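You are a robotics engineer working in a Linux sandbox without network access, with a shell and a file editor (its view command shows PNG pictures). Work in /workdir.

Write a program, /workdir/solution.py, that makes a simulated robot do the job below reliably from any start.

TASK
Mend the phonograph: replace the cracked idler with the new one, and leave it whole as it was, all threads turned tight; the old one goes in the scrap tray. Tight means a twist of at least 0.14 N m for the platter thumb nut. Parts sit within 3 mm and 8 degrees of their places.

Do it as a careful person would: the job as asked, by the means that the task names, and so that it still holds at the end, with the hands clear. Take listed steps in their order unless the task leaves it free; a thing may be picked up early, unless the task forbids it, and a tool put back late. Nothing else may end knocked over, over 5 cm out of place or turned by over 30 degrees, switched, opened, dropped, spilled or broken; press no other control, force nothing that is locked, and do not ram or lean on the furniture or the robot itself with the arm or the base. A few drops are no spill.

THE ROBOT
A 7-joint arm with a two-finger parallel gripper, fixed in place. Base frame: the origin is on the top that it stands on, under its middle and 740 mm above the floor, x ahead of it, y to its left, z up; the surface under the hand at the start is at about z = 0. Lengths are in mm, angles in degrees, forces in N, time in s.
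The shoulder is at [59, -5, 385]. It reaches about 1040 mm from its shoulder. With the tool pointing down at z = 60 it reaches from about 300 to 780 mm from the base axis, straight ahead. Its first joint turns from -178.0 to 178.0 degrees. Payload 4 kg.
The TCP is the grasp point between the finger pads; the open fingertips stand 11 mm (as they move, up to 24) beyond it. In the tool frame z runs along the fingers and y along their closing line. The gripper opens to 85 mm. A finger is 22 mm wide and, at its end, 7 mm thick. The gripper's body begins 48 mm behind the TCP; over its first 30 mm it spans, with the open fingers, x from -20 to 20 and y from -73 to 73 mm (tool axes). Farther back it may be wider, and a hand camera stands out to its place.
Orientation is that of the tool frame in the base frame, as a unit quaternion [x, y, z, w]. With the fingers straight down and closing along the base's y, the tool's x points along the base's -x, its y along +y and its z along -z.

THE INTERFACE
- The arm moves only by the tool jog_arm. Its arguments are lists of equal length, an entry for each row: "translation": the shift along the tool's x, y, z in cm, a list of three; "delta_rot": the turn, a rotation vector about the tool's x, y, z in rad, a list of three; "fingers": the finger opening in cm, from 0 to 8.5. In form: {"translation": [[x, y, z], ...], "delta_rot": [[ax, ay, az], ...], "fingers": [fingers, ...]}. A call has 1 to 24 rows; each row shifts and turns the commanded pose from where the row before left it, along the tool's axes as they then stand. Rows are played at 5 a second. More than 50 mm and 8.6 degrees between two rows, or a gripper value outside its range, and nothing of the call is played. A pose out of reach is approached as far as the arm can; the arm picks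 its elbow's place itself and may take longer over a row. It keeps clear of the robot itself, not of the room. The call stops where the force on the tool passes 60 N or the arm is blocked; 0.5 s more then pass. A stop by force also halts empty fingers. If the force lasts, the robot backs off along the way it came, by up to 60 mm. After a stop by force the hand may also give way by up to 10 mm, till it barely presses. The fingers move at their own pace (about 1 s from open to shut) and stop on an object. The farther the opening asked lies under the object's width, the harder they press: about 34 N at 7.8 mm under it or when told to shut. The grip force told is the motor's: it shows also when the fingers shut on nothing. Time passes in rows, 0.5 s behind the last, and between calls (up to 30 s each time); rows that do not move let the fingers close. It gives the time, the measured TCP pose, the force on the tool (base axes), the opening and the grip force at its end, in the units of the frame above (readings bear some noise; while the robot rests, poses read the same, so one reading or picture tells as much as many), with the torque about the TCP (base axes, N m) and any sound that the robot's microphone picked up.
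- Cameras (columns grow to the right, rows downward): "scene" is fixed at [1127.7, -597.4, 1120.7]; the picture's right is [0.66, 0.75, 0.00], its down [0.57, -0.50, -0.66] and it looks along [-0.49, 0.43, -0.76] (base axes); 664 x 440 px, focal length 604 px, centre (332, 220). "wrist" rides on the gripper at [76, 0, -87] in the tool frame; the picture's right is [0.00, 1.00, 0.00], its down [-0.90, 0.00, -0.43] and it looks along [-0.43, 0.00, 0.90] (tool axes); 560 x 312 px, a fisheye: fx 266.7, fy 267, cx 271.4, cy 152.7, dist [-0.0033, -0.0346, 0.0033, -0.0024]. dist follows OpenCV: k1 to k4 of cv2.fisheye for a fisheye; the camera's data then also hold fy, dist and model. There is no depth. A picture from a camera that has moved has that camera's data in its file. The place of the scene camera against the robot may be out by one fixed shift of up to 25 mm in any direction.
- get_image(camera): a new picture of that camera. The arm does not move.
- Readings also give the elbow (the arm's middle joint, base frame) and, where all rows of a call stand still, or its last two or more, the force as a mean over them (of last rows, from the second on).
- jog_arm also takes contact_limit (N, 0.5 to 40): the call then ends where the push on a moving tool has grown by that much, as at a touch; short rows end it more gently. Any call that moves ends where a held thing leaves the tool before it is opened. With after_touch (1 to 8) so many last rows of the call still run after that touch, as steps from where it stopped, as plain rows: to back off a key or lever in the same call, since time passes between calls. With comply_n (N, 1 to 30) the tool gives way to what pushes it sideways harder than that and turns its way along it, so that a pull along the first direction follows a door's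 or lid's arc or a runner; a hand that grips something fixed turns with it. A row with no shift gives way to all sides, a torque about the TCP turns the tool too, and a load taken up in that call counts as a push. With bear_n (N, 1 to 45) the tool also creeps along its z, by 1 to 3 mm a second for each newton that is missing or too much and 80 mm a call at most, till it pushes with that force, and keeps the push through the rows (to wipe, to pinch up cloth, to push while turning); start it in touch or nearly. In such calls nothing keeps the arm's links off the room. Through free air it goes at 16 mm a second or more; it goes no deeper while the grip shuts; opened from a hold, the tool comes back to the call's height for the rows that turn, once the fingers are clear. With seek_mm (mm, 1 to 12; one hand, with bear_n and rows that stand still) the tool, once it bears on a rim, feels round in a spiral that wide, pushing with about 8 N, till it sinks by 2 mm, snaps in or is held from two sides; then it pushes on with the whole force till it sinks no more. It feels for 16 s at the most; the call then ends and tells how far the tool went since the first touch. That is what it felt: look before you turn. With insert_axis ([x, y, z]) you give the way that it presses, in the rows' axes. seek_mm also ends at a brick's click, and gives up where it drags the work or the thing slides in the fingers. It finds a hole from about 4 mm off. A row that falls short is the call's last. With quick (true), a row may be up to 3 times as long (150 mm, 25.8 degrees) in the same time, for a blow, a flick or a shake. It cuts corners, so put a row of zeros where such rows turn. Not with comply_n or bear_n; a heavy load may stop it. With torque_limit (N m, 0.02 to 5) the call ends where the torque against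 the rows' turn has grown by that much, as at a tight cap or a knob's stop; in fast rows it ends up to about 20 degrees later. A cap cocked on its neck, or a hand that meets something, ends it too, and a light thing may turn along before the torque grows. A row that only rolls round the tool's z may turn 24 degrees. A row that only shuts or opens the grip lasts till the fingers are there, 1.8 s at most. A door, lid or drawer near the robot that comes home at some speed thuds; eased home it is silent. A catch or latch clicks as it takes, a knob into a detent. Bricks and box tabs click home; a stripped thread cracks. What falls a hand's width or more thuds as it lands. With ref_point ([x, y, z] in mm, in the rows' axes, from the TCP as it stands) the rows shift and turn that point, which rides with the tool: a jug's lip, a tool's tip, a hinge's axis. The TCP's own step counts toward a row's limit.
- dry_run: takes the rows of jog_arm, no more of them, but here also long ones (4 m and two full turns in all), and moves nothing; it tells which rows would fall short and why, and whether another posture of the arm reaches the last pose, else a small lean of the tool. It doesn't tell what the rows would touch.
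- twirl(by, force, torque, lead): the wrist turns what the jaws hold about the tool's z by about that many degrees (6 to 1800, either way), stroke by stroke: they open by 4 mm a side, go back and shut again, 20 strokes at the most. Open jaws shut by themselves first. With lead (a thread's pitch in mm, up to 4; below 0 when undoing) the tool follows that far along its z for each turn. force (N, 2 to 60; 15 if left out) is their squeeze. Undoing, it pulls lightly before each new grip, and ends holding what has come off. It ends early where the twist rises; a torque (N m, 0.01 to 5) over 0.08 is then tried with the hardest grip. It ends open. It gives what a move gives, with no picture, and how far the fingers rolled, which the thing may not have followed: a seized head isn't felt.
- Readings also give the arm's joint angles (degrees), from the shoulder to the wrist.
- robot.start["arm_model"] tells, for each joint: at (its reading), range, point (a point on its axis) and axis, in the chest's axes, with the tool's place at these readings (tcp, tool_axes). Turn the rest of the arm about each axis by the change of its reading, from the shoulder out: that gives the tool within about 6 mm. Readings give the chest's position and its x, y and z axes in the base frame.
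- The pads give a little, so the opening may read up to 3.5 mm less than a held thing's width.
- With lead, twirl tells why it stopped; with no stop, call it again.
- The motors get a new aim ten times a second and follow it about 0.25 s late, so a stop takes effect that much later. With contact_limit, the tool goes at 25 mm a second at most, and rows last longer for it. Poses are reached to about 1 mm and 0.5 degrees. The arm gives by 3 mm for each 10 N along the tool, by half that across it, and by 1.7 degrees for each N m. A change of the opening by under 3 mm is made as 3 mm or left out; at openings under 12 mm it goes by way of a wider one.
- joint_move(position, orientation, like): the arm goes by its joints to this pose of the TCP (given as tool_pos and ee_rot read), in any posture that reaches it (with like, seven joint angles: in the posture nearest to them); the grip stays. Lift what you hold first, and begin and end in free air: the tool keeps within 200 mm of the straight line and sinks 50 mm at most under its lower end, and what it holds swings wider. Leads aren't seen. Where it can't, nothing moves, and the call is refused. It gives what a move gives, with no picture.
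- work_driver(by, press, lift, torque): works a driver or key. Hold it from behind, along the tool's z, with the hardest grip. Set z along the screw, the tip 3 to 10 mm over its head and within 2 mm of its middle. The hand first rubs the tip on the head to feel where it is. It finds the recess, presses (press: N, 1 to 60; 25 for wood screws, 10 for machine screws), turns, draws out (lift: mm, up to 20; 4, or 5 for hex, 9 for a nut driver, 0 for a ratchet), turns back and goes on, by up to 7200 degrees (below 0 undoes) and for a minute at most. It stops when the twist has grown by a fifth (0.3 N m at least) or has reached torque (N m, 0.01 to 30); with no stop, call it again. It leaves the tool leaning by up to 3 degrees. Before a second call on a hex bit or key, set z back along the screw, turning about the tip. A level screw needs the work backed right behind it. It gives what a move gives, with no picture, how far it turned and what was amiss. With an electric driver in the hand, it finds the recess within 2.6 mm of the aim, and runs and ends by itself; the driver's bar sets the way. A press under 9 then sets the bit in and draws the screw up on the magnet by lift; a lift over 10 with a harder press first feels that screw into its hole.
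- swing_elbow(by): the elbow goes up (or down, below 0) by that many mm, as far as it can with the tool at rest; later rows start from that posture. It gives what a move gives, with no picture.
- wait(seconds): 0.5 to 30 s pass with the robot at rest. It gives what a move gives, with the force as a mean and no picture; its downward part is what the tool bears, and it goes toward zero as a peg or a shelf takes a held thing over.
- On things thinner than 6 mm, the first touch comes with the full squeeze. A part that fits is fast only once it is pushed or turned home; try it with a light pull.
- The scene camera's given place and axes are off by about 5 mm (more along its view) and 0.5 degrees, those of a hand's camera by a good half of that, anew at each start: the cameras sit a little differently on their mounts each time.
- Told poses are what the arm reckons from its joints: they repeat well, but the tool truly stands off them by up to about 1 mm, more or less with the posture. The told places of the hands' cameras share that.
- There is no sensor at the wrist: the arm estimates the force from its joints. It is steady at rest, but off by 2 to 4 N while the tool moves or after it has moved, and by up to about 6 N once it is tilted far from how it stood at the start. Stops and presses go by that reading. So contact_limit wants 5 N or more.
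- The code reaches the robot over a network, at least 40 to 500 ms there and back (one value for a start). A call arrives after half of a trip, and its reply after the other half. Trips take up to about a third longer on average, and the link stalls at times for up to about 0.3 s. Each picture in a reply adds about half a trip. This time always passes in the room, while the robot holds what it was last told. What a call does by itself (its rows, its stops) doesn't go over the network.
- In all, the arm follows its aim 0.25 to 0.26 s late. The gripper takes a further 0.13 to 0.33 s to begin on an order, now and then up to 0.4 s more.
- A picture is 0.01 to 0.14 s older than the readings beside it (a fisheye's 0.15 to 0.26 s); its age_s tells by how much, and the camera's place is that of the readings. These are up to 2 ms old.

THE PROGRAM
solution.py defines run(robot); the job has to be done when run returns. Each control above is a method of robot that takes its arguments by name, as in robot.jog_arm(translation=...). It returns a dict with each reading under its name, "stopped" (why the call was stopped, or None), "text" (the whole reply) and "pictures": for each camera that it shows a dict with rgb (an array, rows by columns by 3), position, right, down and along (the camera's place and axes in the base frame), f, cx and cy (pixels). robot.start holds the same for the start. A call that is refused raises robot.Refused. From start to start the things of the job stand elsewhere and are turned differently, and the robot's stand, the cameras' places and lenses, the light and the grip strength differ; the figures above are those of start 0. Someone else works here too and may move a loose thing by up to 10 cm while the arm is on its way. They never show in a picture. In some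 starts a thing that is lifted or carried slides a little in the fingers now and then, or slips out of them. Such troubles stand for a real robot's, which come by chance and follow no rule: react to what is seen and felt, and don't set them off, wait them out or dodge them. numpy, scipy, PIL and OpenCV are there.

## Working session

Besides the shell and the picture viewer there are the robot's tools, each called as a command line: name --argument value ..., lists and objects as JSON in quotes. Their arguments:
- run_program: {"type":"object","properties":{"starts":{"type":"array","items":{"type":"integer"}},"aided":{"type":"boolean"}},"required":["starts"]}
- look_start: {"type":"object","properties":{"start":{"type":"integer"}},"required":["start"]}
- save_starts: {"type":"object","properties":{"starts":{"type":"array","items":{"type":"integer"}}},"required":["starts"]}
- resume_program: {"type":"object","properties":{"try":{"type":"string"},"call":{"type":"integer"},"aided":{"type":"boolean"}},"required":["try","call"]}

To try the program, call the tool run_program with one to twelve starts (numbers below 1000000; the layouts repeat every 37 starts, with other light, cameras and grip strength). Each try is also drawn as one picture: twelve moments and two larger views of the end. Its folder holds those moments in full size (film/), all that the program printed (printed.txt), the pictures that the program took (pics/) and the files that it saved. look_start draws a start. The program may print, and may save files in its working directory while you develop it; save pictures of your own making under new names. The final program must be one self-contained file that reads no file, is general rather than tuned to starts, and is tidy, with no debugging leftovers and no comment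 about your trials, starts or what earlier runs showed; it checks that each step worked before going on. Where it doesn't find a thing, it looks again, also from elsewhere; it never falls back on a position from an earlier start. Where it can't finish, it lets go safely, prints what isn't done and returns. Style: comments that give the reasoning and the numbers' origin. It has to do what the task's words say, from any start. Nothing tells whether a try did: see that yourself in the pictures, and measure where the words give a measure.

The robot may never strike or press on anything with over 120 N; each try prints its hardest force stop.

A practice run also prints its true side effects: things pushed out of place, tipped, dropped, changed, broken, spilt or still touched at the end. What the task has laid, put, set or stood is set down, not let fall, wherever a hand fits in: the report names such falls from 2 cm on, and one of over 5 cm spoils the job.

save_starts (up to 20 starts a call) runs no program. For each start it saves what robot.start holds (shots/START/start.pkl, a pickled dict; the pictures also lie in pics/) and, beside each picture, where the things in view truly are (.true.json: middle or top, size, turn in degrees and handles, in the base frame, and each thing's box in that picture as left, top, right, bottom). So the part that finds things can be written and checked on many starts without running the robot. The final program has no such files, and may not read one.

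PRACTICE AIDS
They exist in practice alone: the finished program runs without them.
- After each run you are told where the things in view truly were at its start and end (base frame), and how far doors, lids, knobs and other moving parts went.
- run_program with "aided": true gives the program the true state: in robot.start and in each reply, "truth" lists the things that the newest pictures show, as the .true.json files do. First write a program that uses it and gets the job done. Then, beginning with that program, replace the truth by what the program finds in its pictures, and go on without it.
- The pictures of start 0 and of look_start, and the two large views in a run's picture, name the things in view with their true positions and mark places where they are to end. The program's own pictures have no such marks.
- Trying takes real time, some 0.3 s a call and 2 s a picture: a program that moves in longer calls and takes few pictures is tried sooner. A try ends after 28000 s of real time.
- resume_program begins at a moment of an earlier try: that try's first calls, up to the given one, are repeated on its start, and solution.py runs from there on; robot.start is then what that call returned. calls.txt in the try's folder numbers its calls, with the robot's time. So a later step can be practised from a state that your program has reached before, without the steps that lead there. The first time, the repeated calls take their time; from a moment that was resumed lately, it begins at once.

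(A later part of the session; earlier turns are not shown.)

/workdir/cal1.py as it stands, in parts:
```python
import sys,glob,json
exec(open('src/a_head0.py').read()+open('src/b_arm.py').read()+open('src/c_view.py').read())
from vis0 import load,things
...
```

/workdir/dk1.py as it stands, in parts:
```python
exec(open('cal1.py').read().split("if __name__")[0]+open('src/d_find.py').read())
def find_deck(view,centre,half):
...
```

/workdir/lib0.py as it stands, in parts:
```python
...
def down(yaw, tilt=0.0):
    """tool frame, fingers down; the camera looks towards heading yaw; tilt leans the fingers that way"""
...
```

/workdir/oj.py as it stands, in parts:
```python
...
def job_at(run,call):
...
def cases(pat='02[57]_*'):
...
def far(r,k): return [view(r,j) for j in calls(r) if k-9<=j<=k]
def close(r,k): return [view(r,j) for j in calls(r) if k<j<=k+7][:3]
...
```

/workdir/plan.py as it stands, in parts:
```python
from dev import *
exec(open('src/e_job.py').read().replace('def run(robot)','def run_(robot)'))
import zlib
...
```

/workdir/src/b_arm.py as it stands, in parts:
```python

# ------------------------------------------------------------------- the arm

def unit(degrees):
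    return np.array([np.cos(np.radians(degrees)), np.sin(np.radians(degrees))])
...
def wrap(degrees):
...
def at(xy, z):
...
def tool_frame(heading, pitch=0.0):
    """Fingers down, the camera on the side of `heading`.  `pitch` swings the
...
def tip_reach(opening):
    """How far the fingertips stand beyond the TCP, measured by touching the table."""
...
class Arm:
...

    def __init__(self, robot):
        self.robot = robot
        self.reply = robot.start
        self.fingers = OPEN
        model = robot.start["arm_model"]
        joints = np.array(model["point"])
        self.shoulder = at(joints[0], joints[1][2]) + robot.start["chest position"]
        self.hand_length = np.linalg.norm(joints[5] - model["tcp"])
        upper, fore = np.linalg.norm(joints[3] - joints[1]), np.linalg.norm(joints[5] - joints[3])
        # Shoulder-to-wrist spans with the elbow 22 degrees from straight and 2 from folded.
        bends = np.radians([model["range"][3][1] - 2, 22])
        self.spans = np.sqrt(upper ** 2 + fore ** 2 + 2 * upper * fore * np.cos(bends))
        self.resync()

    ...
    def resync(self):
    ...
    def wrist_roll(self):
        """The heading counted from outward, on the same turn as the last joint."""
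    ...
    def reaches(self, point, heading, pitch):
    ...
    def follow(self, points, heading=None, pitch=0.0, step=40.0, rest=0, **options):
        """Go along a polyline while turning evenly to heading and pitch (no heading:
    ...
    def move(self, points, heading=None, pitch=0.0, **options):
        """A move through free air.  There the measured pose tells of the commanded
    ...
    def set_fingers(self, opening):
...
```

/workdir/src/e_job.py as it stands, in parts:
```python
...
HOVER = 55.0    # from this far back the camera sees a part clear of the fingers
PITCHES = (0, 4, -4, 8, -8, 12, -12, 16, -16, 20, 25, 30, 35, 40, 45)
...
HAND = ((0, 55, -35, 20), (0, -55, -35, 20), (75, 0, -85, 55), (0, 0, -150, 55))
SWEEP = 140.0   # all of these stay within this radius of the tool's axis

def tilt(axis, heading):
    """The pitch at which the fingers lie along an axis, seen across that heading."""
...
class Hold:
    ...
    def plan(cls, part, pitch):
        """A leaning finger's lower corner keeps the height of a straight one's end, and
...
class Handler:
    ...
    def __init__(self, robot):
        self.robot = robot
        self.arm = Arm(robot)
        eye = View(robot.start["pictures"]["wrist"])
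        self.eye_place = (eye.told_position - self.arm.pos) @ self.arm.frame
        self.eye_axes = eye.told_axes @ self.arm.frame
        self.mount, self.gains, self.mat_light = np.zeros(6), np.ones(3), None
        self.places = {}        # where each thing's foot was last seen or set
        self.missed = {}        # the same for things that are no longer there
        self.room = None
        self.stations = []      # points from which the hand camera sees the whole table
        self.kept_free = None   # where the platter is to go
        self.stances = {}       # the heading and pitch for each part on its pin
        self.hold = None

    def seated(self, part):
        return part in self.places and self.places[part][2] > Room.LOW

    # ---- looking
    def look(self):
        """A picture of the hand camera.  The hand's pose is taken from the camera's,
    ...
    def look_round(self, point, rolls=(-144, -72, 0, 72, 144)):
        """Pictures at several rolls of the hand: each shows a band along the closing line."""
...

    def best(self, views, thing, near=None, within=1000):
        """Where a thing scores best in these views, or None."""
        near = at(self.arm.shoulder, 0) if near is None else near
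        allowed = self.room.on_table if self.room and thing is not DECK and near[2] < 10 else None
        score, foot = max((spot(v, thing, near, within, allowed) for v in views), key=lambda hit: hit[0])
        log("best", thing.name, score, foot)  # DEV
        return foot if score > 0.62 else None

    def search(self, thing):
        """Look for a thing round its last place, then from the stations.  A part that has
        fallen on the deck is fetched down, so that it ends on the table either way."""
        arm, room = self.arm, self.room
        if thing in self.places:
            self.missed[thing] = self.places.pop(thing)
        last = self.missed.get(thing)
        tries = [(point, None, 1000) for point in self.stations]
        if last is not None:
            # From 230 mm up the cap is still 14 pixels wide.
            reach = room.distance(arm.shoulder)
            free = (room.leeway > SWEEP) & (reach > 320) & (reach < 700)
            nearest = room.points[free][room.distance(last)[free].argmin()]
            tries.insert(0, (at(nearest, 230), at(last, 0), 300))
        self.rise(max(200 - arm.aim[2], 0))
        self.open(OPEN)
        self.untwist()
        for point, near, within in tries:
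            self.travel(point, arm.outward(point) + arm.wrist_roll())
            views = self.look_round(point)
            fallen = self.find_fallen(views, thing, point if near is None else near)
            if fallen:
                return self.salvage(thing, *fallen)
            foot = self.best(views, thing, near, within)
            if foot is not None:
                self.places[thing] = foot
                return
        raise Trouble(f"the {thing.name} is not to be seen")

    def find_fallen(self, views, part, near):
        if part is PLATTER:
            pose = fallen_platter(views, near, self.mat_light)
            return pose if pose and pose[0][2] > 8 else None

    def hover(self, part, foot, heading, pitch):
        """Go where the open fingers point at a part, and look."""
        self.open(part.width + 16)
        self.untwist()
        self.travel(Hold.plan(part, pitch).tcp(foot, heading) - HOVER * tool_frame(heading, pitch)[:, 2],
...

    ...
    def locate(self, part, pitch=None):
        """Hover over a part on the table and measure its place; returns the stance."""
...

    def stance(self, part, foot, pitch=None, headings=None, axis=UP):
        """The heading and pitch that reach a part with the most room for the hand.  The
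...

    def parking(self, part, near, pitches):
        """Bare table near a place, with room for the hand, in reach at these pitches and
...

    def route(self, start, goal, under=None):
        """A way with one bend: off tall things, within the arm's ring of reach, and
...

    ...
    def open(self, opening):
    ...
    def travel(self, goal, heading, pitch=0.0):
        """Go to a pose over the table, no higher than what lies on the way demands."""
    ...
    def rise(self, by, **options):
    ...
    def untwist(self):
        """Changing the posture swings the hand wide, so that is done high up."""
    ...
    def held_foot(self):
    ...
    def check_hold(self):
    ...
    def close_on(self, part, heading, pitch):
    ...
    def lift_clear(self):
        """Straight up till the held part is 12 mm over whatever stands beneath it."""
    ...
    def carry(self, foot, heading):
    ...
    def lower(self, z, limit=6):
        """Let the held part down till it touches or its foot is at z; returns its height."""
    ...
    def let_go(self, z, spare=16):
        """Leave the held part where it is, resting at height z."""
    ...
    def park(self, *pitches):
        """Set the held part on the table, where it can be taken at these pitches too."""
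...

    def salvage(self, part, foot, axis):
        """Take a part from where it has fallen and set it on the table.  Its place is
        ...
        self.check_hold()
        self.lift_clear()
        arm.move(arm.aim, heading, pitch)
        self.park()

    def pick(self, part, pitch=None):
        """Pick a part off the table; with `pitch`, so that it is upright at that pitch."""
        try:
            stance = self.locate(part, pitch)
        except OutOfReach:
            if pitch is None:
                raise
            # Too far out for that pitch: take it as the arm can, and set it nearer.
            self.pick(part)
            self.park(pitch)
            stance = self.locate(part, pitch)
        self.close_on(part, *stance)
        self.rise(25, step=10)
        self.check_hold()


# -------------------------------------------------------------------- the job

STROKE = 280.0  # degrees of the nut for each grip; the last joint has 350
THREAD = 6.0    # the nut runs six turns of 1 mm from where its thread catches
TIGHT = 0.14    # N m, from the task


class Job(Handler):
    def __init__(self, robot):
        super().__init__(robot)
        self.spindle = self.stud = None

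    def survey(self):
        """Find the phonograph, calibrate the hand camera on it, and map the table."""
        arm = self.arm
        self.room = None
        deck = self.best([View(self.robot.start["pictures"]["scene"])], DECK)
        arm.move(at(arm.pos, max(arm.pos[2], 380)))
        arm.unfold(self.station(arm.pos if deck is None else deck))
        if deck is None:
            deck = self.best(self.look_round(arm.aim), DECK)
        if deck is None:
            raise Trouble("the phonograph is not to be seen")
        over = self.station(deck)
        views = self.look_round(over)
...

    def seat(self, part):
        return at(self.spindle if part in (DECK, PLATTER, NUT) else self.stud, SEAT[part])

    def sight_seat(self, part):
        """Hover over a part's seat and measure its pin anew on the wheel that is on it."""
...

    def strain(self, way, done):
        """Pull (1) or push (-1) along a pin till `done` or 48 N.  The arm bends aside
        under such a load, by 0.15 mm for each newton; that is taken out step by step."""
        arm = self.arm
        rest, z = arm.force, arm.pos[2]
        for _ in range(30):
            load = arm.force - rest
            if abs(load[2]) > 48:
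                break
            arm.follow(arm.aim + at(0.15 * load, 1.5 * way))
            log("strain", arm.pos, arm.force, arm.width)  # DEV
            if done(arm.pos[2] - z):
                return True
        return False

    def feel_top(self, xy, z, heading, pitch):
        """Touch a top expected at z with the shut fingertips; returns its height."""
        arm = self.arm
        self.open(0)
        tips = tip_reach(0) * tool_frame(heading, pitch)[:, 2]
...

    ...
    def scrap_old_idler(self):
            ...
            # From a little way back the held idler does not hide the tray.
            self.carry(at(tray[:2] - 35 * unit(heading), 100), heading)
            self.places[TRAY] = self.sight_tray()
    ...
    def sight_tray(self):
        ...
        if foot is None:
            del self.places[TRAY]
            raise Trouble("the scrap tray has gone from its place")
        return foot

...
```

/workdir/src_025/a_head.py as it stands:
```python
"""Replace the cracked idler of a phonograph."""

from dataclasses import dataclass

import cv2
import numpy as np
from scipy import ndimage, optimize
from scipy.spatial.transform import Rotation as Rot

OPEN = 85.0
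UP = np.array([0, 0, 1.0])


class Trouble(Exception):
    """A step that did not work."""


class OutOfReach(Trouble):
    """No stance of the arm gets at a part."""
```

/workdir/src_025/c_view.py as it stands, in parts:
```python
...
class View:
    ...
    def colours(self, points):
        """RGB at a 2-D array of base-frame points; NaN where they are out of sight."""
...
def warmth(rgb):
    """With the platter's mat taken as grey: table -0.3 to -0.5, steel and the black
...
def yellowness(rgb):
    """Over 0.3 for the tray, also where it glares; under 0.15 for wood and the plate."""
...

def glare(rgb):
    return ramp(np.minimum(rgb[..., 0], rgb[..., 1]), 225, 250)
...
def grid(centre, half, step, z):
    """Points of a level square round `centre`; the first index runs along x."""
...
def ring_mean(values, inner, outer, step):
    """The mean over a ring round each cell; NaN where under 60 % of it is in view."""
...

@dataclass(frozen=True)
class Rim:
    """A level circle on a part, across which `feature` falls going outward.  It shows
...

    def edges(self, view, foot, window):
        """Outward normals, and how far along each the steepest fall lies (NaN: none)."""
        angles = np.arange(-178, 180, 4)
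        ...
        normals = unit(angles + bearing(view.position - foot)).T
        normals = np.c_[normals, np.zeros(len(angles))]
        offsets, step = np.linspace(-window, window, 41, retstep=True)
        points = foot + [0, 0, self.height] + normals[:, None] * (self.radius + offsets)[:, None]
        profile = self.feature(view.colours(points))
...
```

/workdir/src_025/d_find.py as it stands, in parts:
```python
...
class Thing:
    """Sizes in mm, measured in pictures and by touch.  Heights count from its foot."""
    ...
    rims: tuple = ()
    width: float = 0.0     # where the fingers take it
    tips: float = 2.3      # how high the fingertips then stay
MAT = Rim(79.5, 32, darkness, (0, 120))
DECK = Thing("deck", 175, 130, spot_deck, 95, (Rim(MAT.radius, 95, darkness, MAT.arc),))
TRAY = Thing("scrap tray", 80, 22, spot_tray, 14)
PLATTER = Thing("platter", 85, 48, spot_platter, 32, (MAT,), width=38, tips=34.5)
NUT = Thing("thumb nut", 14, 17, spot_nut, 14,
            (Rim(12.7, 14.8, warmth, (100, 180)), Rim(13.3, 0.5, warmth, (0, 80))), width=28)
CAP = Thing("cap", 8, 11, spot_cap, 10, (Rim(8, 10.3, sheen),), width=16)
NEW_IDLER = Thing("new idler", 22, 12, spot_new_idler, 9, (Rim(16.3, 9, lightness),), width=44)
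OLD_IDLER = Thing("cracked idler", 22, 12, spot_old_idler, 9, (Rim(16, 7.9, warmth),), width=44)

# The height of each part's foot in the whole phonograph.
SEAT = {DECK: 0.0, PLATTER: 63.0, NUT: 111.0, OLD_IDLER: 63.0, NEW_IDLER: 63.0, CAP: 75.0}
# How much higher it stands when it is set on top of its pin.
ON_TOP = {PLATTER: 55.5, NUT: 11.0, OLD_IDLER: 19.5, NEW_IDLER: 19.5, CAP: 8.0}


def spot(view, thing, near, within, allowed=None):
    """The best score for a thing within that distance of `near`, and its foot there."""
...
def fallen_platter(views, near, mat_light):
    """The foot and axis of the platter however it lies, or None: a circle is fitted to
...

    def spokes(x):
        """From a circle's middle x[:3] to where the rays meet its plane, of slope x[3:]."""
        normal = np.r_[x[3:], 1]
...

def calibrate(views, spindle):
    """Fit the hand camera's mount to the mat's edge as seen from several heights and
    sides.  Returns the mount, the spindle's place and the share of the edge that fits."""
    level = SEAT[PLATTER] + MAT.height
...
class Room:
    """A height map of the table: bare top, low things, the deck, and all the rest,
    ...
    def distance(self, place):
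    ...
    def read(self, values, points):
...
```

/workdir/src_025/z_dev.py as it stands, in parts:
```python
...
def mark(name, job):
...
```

View /workdir/v/a.png

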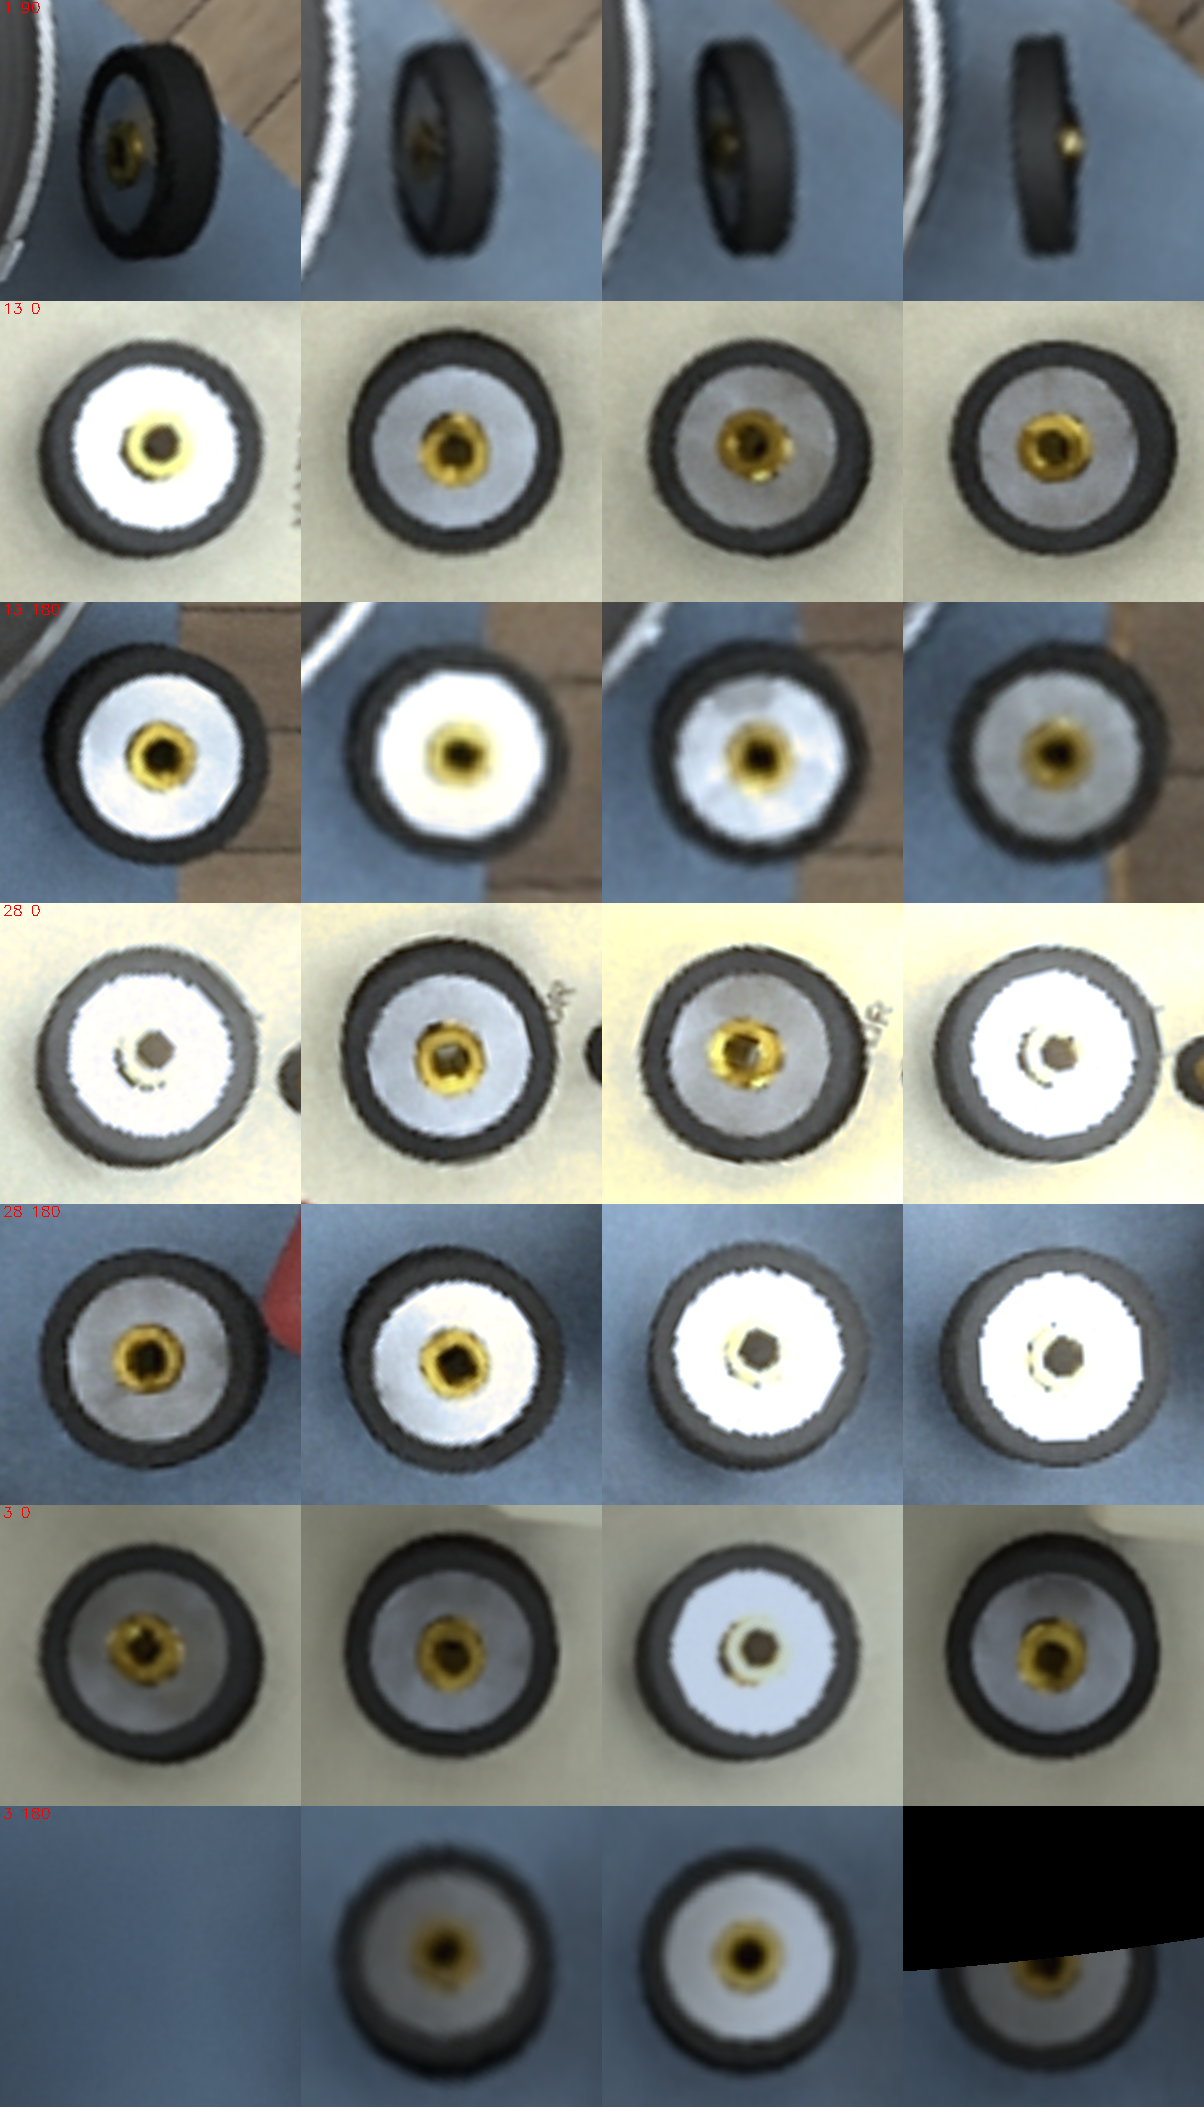

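```bash
cd /workdir && cat > ed.py <<'E'
A='src/a_head.py';B='src/b_arm.py';C='src/c_view.py';D='src/d_find.py';J='src/e_job.py'
def sub(f,a,b):
    s=open(f).read(); assert s.count(a)==1,(f,a,s.count(a)); open(f,'w').write(s.replace(a,b))
def between(f,a,b,new):
    s=open(f).read(); assert s.count(a)==1,(a,s.count(a)); i=s.index(a); k=s.index(b,i+1); open(f,'w').write(s[:i]+new+s[k:])
E
python - <<'E'
from ed import *
# ---- pictures
sub(C,'''def glare(rgb):''','''def goldness(rgb):
    return warmth(rgb) + yellowness(rgb)


def blueness(rgb):
    """The blue light alone: in it steel outshines the cream plate even where both glare."""
    return np.log(rgb[..., 2])


def glare(rgb):''')
sub(C,'''@dataclass(frozen=True)
class Rim:''','''def overlay(views, feature, points):
    """A feature's mean over the views that show a point, two at least.  What lies at the
    points' height stays sharp in it, and all else is blurred."""
    values = np.array([feature(view.colours(points)) for view in views])
    count = np.isfinite(values).sum(0)
    return np.where(count > 1, np.nansum(values, 0) / np.maximum(count, 1), np.nan)


@dataclass(frozen=True)
class Mark:
    """What shows a small part on any ground: at `height` over its foot, `feature` falls
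    from radius `inner` to `outer` all round.  `contrast` lies between the least fall on
    the part and the greatest on other things; `plain` asks for an even top as well."""
    feature: object
    height: float
    inner: float
    outer: float
    contrast: float
    plain: float = 0.0

    def scores(self, views, feet, step):
        """Over 1 where the part stands.  Two of 16 directions may be hidden."""
        mean = cv2.GaussianBlur(overlay(views, self.feature, feet + self.height * UP), (3, 3), 0.6)
        inside, outside = (np.array([ndimage.shift(mean, radius / step * unit(angle), order=1, cval=np.nan)
                                     for angle in np.arange(0, 360, 22.5)])
                           for radius in (self.inner, self.outer))
        fall = np.sort(np.nan_to_num(inside - outside), axis=0)[2]
        return np.nan_to_num(fall / (self.contrast + self.plain * inside.std(0)))


@dataclass(frozen=True)
class Rim:''')
sub(C,'''    def edges(self, view, foot, window):
        """Outward normals, and how far along each the steepest fall lies (NaN: none)."""''','''    def edges(self, view, foot, window, axis=UP):
        """Outward normals, and how far along each the steepest fall lies (NaN: none)."""''')
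sub(C,'''        normals = np.c_[normals, np.zeros(len(angles))]
''','''        normals = Rot.align_vectors([axis], [UP])[0].apply(np.c_[normals, np.zeros(len(angles))])
''')
sub(C,"points = foot + [0, 0, self.height] + normals","points = foot + self.height * axis + normals")
open(C,'a').write('''

def fit_circle(eyes, rays, radius, middle, axis, scale):
    """The circle of that radius which these lines of sight graze: its middle, its axis,
    and the spokes from the middle to where the lines meet its plane."""
    def spokes(x):
        normal = np.r_[x[3:], 1]
        return eyes + rays * ((x[:3] - eyes) @ normal / (rays @ normal))[:, None] - x[:3]

    x = optimize.least_squares(lambda x: np.r_[np.linalg.norm(spokes(x), axis=1) - radius, x[3:]],
                               np.r_[middle, axis[:2] / axis[2]], loss="cauchy", f_scale=scale,
                               x_scale=[1, 1, 1, 0.02, 0.02]).x
    return x[:3], np.r_[x[3:], 1] / np.linalg.norm(np.r_[x[3:], 1]), spokes(x)
''')
# ---- things
sub(D,'''    width: float = 0.0     # where''','''    mark: Mark = None
    width: float = 0.0     # where''')
between(D,'NUT = Thing(','\n# The height of each','''NUT = Thing("thumb nut", 14, 17, spot_nut, 14,
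            (Rim(12.7, 14.8, warmth, (100, 180)), Rim(13.3, 0.5, warmth, (0, 80))),
            Mark(goldness, 13, 9, 16.5, 0.27), width=28)
CAP = Thing("cap", 8, 11, spot_cap, 10, (Rim(8, 10.3, sheen),),
            Mark(blueness, 10.3, 5, 11, 0.03, plain=3), width=16)
# The idlers are the same either way up.  Their rims and marks lie between face and tyre.
NEW_IDLER = Thing("new idler", 22, 12, spot_new_idler, 9, (Rim(16.3, 9, lightness),),
                  Mark(lightness, 10, 12, 19, 0.25), width=44)
OLD_IDLER = Thing("cracked idler", 22, 12, spot_old_idler, 9, (Rim(16, 7.9, warmth),),
                  Mark(warmth, 9, 12, 19, 0.2), width=44)
''')
between(D,'''
    def spokes(x):''','\n\ndef calibrate','''    middle, axis = np.median(eyes + rays, axis=0), UP
    for scale in (20, 5, 1.5):
        middle, axis, spokes = fit_circle(eyes, rays, MAT.radius, middle, axis, scale)
    fitting = spokes[abs(np.linalg.norm(spokes, axis=1) - MAT.radius) < 3]
    sectors = np.unique(np.degrees(np.arctan2(fitting[:, 1], fitting[:, 0])) // 15)
    log("fallen platter", middle, axis, len(fitting) / len(rays), len(sectors))  # DEV
    if len(fitting) < 0.6 * len(rays) or len(sectors) < 16 or not 20 < middle[2] < 180:
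        return None
    return middle - MAT.height * axis, axis


def fallen_idler(views, part, foot):
    """The foot and axis of an idler seen near `foot`, which may lean on something."""
    rim, fitted, axis = part.rims[0], foot, UP
    for window in (7, 4, 2.5, 2):
        eyes, rays, middle = [], [], fitted + rim.height * axis
        for view in views:
            normals, offsets = rim.edges(view, fitted, window, axis)
            rays.extend((middle + normals * (rim.radius + offsets)[:, None] - view.position)[np.isfinite(offsets)])
            eyes.extend([view.position] * (len(rays) - len(eyes)))
        if len(rays) < 60:
            return foot, UP
        middle, axis, _ = fit_circle(np.array(eyes), np.array(rays), rim.radius, middle, axis, window / 4)
        fitted = middle - rim.height * axis
    # The fit's lean scatters by up to 15 degrees on an idler that lies flat.
    return (fitted, axis) if 0.4 < axis[2] < np.cos(np.radians(15)) else (foot, UP)


def shows_hole(views, part, foot):
    """The nut and the cap are closed on top; upside down they show a 5 mm hole."""
    points = grid(foot, 12, 0.5, foot[2] + part.height)
    light = overlay(views, lightness, points)
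    depth = np.nan_to_num(ring_mean(light, 4.5, 6, 0.5) - ring_mean(light, 0, 2, 0.5))
    depth = depth[np.linalg.norm(points[..., :2] - foot[:2], axis=-1) < part.radius / 4].max()
    log("hole", depth)  # DEV
    return depth > 0.2
''')
# ---- handler
between(J,'    def best(self','    def hover(self','''    def best(self, views, thing, near=None, within=1000):
        """Where a thing scores best in these views, or None."""
        near = at(self.arm.shoulder, 0) if near is None else near
        allowed = self.room.on_table if self.room and thing is not DECK and near[2] < 10 else None
        score, foot = max((spot(v, thing, near, within, allowed) for v in views), key=lambda hit: hit[0])
        log("best", thing.name, score, foot)  # DEV
        return foot if score > 0.62 else None

    def find_mark(self, views, part, near, within):
        """The best score for a small part's mark on all that it can rest on, and its foot."""
        room, step = self.room, max(1.5, part.radius / 8)
        heights = room.heights(part)
        free = np.all([room.distance(foot) > (thing.width + part.radius) / 2 for thing, foot in self.places.items()
                       if thing not in (part, TRAY)], axis=0)
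        # Table or tray; mat or plate, whose edge it may overhang; its own seat, where the
        # bare pin looks a little like the cap.
        grounds = [(0, free & room.top & (heights <= room.LOW)),
                   *((z, free & ndimage.binary_dilation(heights == z, iterations=2))
                     for z in (MAT.height, room.PLATE, SEAT[PLATTER] + MAT.height)),
                   (SEAT[part], (room.distance(self.seat(part)) < 20) * (0.3 if part is CAP else 1))]
        hits = [(0, near)]
        for z, ground in grounds:
            feet = grid(near, within, step, z)
            weights = room.read(ground, feet)
            if weights.any():
                scores = part.mark.scores(views, feet, step) * weights
                hits.append((scores.max(), feet.reshape(-1, 3)[scores.argmax()]))
        log("marks", part.name, *[x for hit in hits[1:] for x in hit])  # DEV
        return max(hits, key=lambda hit: hit[0])

    def find(self, views, thing, near, within):
        """A thing's likeliest score, foot and axis.  A score of 1 is the least to go by."""
        if thing is PLATTER:
            pose = fallen_platter(views, near, self.mat_light)
            if pose and pose[0][2] > 8:
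                return 2, *pose
        elif thing.mark:
            score, foot = self.find_mark(views, thing, near, within)
            if score > 1:
                return score, *((foot, UP) if thing in (NUT, CAP) else fallen_idler(views, thing, foot))
        foot = self.best(views, thing, at(near, 0), within)
        return (0 if foot is None else 1 if thing.mark else 2), foot, UP

    def search(self, thing):
        """Look for a thing round its last place, then from the stations.  A part that may
        have fallen is fetched into the open, so that it ends on the table in any case."""
        arm, room = self.arm, self.room
        self.lose(thing)
        points, hits = list(self.stations), []
        if thing in self.missed:
            # From 230 mm up the cap is still 14 pixels wide.
            reach = room.distance(arm.shoulder)
            free = (room.leeway > SWEEP) & (reach > 340) & (reach < 700)
            points.insert(0, at(room.points[free][room.distance(self.missed[thing])[free].argmin()], 230))
        self.rise(max(200 - arm.aim[2], 0))
        self.open(OPEN)
        self.untwist()
        for point in points:
            self.travel(point, arm.outward(point) + arm.wrist_roll())
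            hits.append(self.find(self.look_round(point), thing, point, 1.6 * point[2]))
            if hits[-1][0] > 1.4:
                break
        score, foot, axis = max(hits, key=lambda hit: hit[0])
        log("found", thing.name, score, foot, axis)  # DEV
        if score < 1:
            raise Trouble(f"the {thing.name} is not to be seen")
        if thing.mark or foot[2] > 0:
            self.salvage(thing, foot, axis)
        else:
            self.places[thing] = foot

''')
sub(J,'''    def seated(self, part):
        return part in self.places and self.places[part][2] > Room.LOW
''','''        self.spindle = self.stud = None

    def seat(self, part):
        return at(self.spindle if part in (DECK, PLATTER, NUT) else self.stud, SEAT[part])

    def seated(self, part):
        return part in self.places and self.places[part][2] > Room.LOW

    def lose(self, thing):
        if thing in self.places:
            self.missed[thing] = self.places.pop(thing)
''')
sub(J,'''        self.hold = None

        self.spindle''','''        self.hold = None
        self.spindle''')
between(J,'''    def __init__(self, robot):
        super().__init__''','    def survey','''    """The steps of the repair."""

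''')
sub(J,'''    def seat(self, part):
        return at(self.spindle if part in (DECK, PLATTER, NUT) else self.stud, SEAT[part])

    def sight_seat''','    def sight_seat')
between(J,'    def stance(self','    def parking','''    def stance(self, part, foot, pitch=None, headings=None, axis=UP, lean_cost=60):
        """The heading and pitch that reach a part with the most room for the hand.  The
        pitch counts from the part's axis, which has to lean along the heading."""
        arm, room = self.arm, self.room
        outward = arm.outward(foot)
        span = part.width / 2 + 12
        balls = np.array([(0, y, z, 10) for y in (-span, span) for z in (15, -10)] + list(HAND), float)
        heights = room.heights(part)
        near = (room.distance(foot) < 220) & (heights > foot[2] + part.tips + 2)
        columns = np.r_[np.c_[room.points[near][:, :2], heights[near]], [[0, 0, 0]]]
        options = []
        for heading in outward + np.arange(-135, 136, 15) if headings is None else headings:
            for lean in PITCHES if pitch is None else [pitch]:
                tool_pitch = lean + tilt(axis, heading)
                frame = tool_frame(heading, tool_pitch)
                tcp = foot - frame @ Hold.plan(part, lean).offset
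                if all(arm.reaches(tcp + up * UP, heading, tool_pitch) for up in (0, 80)):
                    centres = tcp + balls[:, :3] @ frame.T
                    gaps = centres[:, None] - columns
                    gaps[..., 2] = np.maximum(gaps[..., 2], 0)
                    gaps = np.linalg.norm(gaps, axis=-1).min(1) - balls[:, 3]
                    # The camera also has to stay off the table.
                    gaps[-2] = min(gaps[-2], centres[-2, 2] - 25)
                    cost = (abs(wrap(heading - outward)) + lean_cost * abs(lean)
                            + 30 * abs(tilt(axis, heading + 90)) + np.sum(np.maximum(20 - gaps, 0) ** 2))
                    options.append((cost, heading, lean))
        if not options:
            raise OutOfReach(f"the {part.name} is out of reach")
        return min(options)[1:]

''')
sub(J,'''    def route(self''','''    def turning_place(self, part, near):
        """A place and a heading with room for the hand to swing from TAKE to LEAVE.  It
        swings across the line of reach: along it, the wrist would pass through straight."""
        arm, room = self.arm, self.room
        heights, reach = room.heights(part), room.distance(arm.shoulder)
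        feet = room.points[(reach > 380) & (reach < 640) & (heights == 0)]
        azimuths = np.degrees(np.arctan2(*(feet - arm.shoulder).T[1::-1]))
        headings = azimuths + np.c_[[-120, -90, -60, 60, 90, 120]]
        cost = np.linalg.norm((feet - near)[:, :2], axis=1) + np.zeros_like(headings)
        for pitch in (TAKE, LEAVE):
            for x, y, z, radius in ((0, 0, 15, 35), *HAND, (0, 0, -arm.hand_length, 60)):
                ahead, left, up = tool_frame(0, pitch) @ [x, y, z - tip_reach(part.width)]
                free = ndimage.distance_transform_edt(heights <= max(up - radius, 0)) * room.STEP
                centres = feet[:, :2] + np.moveaxis(ahead * unit(headings) + left * unit(headings + 90), 0, -1)
                cost += 10 * np.maximum(radius + 15 - room.read(free, centres), 0)
        for way, cell in zip(*np.unravel_index(np.argsort(cost, axis=None), cost.shape)):
            if all(arm.reaches(at(feet[cell], z), headings[way, cell], pitch)
                   for z in (20, 100) for pitch in (TAKE, LEAVE)):
                log("turning place", feet[cell], headings[way, cell] - azimuths[cell], cost[way, cell] - np.linalg.norm((feet[cell] - near)[:2]))  # DEV
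                return feet[cell], headings[way, cell]
        raise Trouble(f"there is no room to turn the {part.name}")

    def route(self''')
sub(J,'''SWEEP = 140.0 ''','''TAKE, LEAVE = 55, -25   # the pitches between which a part is tipped over
SWEEP = 140.0 ''')
between(J,'    def salvage(self','    def pick(self','''    def pick(self, part, pitch=None):
        """Pick a part off the table; with `pitch`, so that it is upright at that pitch."""
        try:
            stance = self.locate(part, pitch)
        except OutOfReach:
            if pitch is None:
                raise
            # Too far out for that pitch: take it as the arm can, and set it nearer.
            self.pick(part)
            self.park(pitch)
            stance = self.locate(part, pitch)
        try:
            self.close_on(part, *stance)
        except Trouble:
            self.lose(part)
            raise
        self.rise(25, step=10)
        self.check_hold()

    # ---- fallen parts

    def ease_to(self, tcp):
        """Go to a place that is known to some 3 mm only; at a touch, draw back a little."""
        arm = self.arm
        way = tcp - arm.aim
        if not arm.follow(tcp, step=3, contact_limit=6):
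            arm.move(arm.aim - 2.5 * way / np.linalg.norm(way))

    def salvage(self, part, foot, axis):
        """Take a part from where it has fallen and set it on the table.  Beside a wall the
        fingers do well to lean; the platter's place, though, was chosen for one pitch."""
        arm = self.arm
        self.lose(part)
        self.missed[part] = foot
        try:
            heading, pitch = self.stance(part, foot, self.stances[PLATTER][1] if part is PLATTER else None,
                                         axis=axis, lean_cost=12)
        except OutOfReach:
            heading, pitch = self.stance(part, foot, axis=axis)
        hold, lean = Hold.plan(part, pitch), pitch + tilt(axis, heading)
        frame = tool_frame(heading, lean)
        tcp = foot - frame @ hold.offset
        self.open(part.width + 16)
        self.travel(tcp - HOVER * frame[:, 2], heading, lean)
        self.look()  # DEV
        self.ease_to(tcp)
        arm.set_fingers(0)
        log("salvage", part.name, foot, axis, heading - arm.outward(foot), pitch, lean, "short", (tcp - arm.pos) @ frame[:, 2], arm.width)  # DEV
        arm.resync()
        self.hold = hold
        self.check_hold()
        self.lift_clear()
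        arm.move(arm.aim, heading, pitch)
        self.stow()

    def stow(self):
        """Set down a part that is held anyhow; the nut and the cap with their holes down."""
        arm, part = self.arm, self.hold.part
        if part not in (NUT, CAP):
            return self.park()
        foot, heading = self.turning_place(part, self.held_foot())
        # A part that lay on its side is now held by its ends or across them.  Either way
        # it is put down with its axis along the heading.
        across = heading - 90 * np.sign(wrap(heading - arm.outward(foot)))
        self.carry(foot + 25 * UP, across if arm.width < part.width - 3 else heading)
        self.lower(-5)
        self.let_go(0)
        for _ in range(4):
            self.travel(at(foot, 130), arm.outward(foot))
            views = self.look_round(arm.aim, (-110, 0, 110))
            self.lose(part)
            score, foot, _ = self.find(views, part, foot, 60)
            if score < 1:
                break
            # Closing across the heading, the fingers measure its height if it lies.
            self.ease_to(self.over(part, foot, across))
            arm.set_fingers(0)
            lying = arm.width < part.width - 3
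            log("probe", score, foot, arm.width)  # DEV
            self.open(part.width + 12)
            self.rise(HOVER)
            if lying:
                self.tip_over(part, foot, heading, [part.radius])
            elif shows_hole(views, part, foot):
                self.tip_over(part, foot, heading, [part.height / 2, part.radius])
            else:
                self.places[part] = foot
                return
        raise Trouble(f"the {part.name} does not come to stand upright")

    def over(self, part, foot, heading):
        tcp = Hold.plan(part, 0).tcp(foot, heading)
        self.open(part.width + 16)
        self.travel(tcp + 30 * UP, heading)
        return tcp

    def tip_over(self, part, foot, heading, middles):
        """Turn a part over by quarters, for each of which its middle's height is given.
        The fingers' lower corners take it and swing it by 80 degrees; it falls the last
        10.  While they swing back, the open fingers keep it from rolling away."""
        arm = self.arm
        take, leave, tip = tool_frame(heading, TAKE), tool_frame(heading, LEAVE), tip_reach(part.width)
        start = foot + 1.5 * UP - take @ [-11, 0, tip]
        arm.move(start + 45 * UP, heading, TAKE)
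        for middle in middles:
            arm.move(start + 5 * UP, heading, TAKE)
            self.ease_to(start)
            arm.set_fingers(0)
            log("tip over", arm.pos - start, arm.width, arm.reply["joint angles"])  # DEV
            self.hold = Hold(part, TAKE, take.T @ (foot - start))
            self.check_hold()
            end = at(foot - leave @ take.T @ (foot + middle * UP - start), 1.5 - leave[2] @ [11, 0, tip])
            self.rise(10)
            arm.move(end + 10 * UP, heading, LEAVE)
            self.ease_to(end)
            log("tipped", arm.pos - end, arm.width, arm.reply["joint angles"])  # DEV
            self.hold = None
            self.open(part.width + 12)
            self.rise(4)
        self.rise(HOVER)

@@''')
between(J,'@@','\n\n# ------------','')
sub(J,'''            self.lift_clear()
            return self.park()''','''            self.lift_clear()
            return self.stow()''')
between(J,'    def strain(self','    def feel_top','''    def strain(self, way, done):
        """Pull (1) or push (-1) along a pin till `done` or 48 N.  The arm bends aside
        under such a load, by 0.15 mm for each newton; up to 3 mm of that are taken out
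        step by step.  Far out the arm is soft, and may need 30 mm of lead."""
        arm = self.arm
        rest, z, aside = arm.force, arm.pos[2], np.zeros(2)
        for _ in range(30):
            load = arm.force - rest
            if abs(load[2]) > 48:
                break
            shift = np.clip(aside + 0.15 * load[:2], -3, 3) - aside
            aside += shift
            arm.follow(arm.aim + at(shift, 1.5 * way))
            log("strain", arm.pos, arm.force, arm.width)  # DEV
            if done(arm.pos[2] - z):
                return True
        return False

''')
sub(J,"self.carry(at(tray[:2] - 35 * unit(heading), 100), heading)","self.carry(at(tray[:2] - 35 * unit(heading), 50), heading)")
sub(J,"            del self.places[TRAY]\n","            self.lose(TRAY)\n")
E
cat > ff4.py <<'E'
from oj import *
import time
for r,k,part,c,t,near in cases():
    if part.name not in sys.argv[1:]: continue
    job=job_at(r,k); job.places.pop(part,None); vs=far(r,k)
    if job.stud is None and part not in (NUT,PLATTER): job.stud=job.places[OLD_IDLER][:2]
    t0=time.time(); s,f,a=job.find(vs,part,at(vs[0].hand[0],230),368); dt=time.time()-t0
    if f is None: print(r[9:],k,part.name,int(c[2]),t,'NONE'); continue
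    e=f+a*part.height/2-c; h=''
    if part in (NUT,CAP):
        L=[]; log=lambda *a: L.append(a[1]); shows_hole(vs,part,f)
        cl=close(r,k) if r[:3]=='027' else []
        if len(cl)==3: shows_hole(cl,part,job.find(cl,part,f,60)[1])
        log=lambda *a:None; h=np.round(L,2)
    print(r[9:].ljust(2),k,part.name[:3],'%3d %3d'%(c[2],t),'%.1f'%s,np.round(e).astype(int),'tilt %d'%np.degrees(np.arccos(a[2])),h,'%.0fs'%dt,'!!' if np.abs(e).max()>5 else '',flush=True)
E
(python ff4.py cap platter > /tmp/a.txt 2>&1 &  python ff4.py "thumb nut" "cracked idler" "new idler" > /tmp/b.txt 2>&1; wait); cat /tmp/a.txt /tmp/b.txt | sort -k3,3 -s | paste - - | column -t -s$'\t'
```

```text
bash: column: command not found
```

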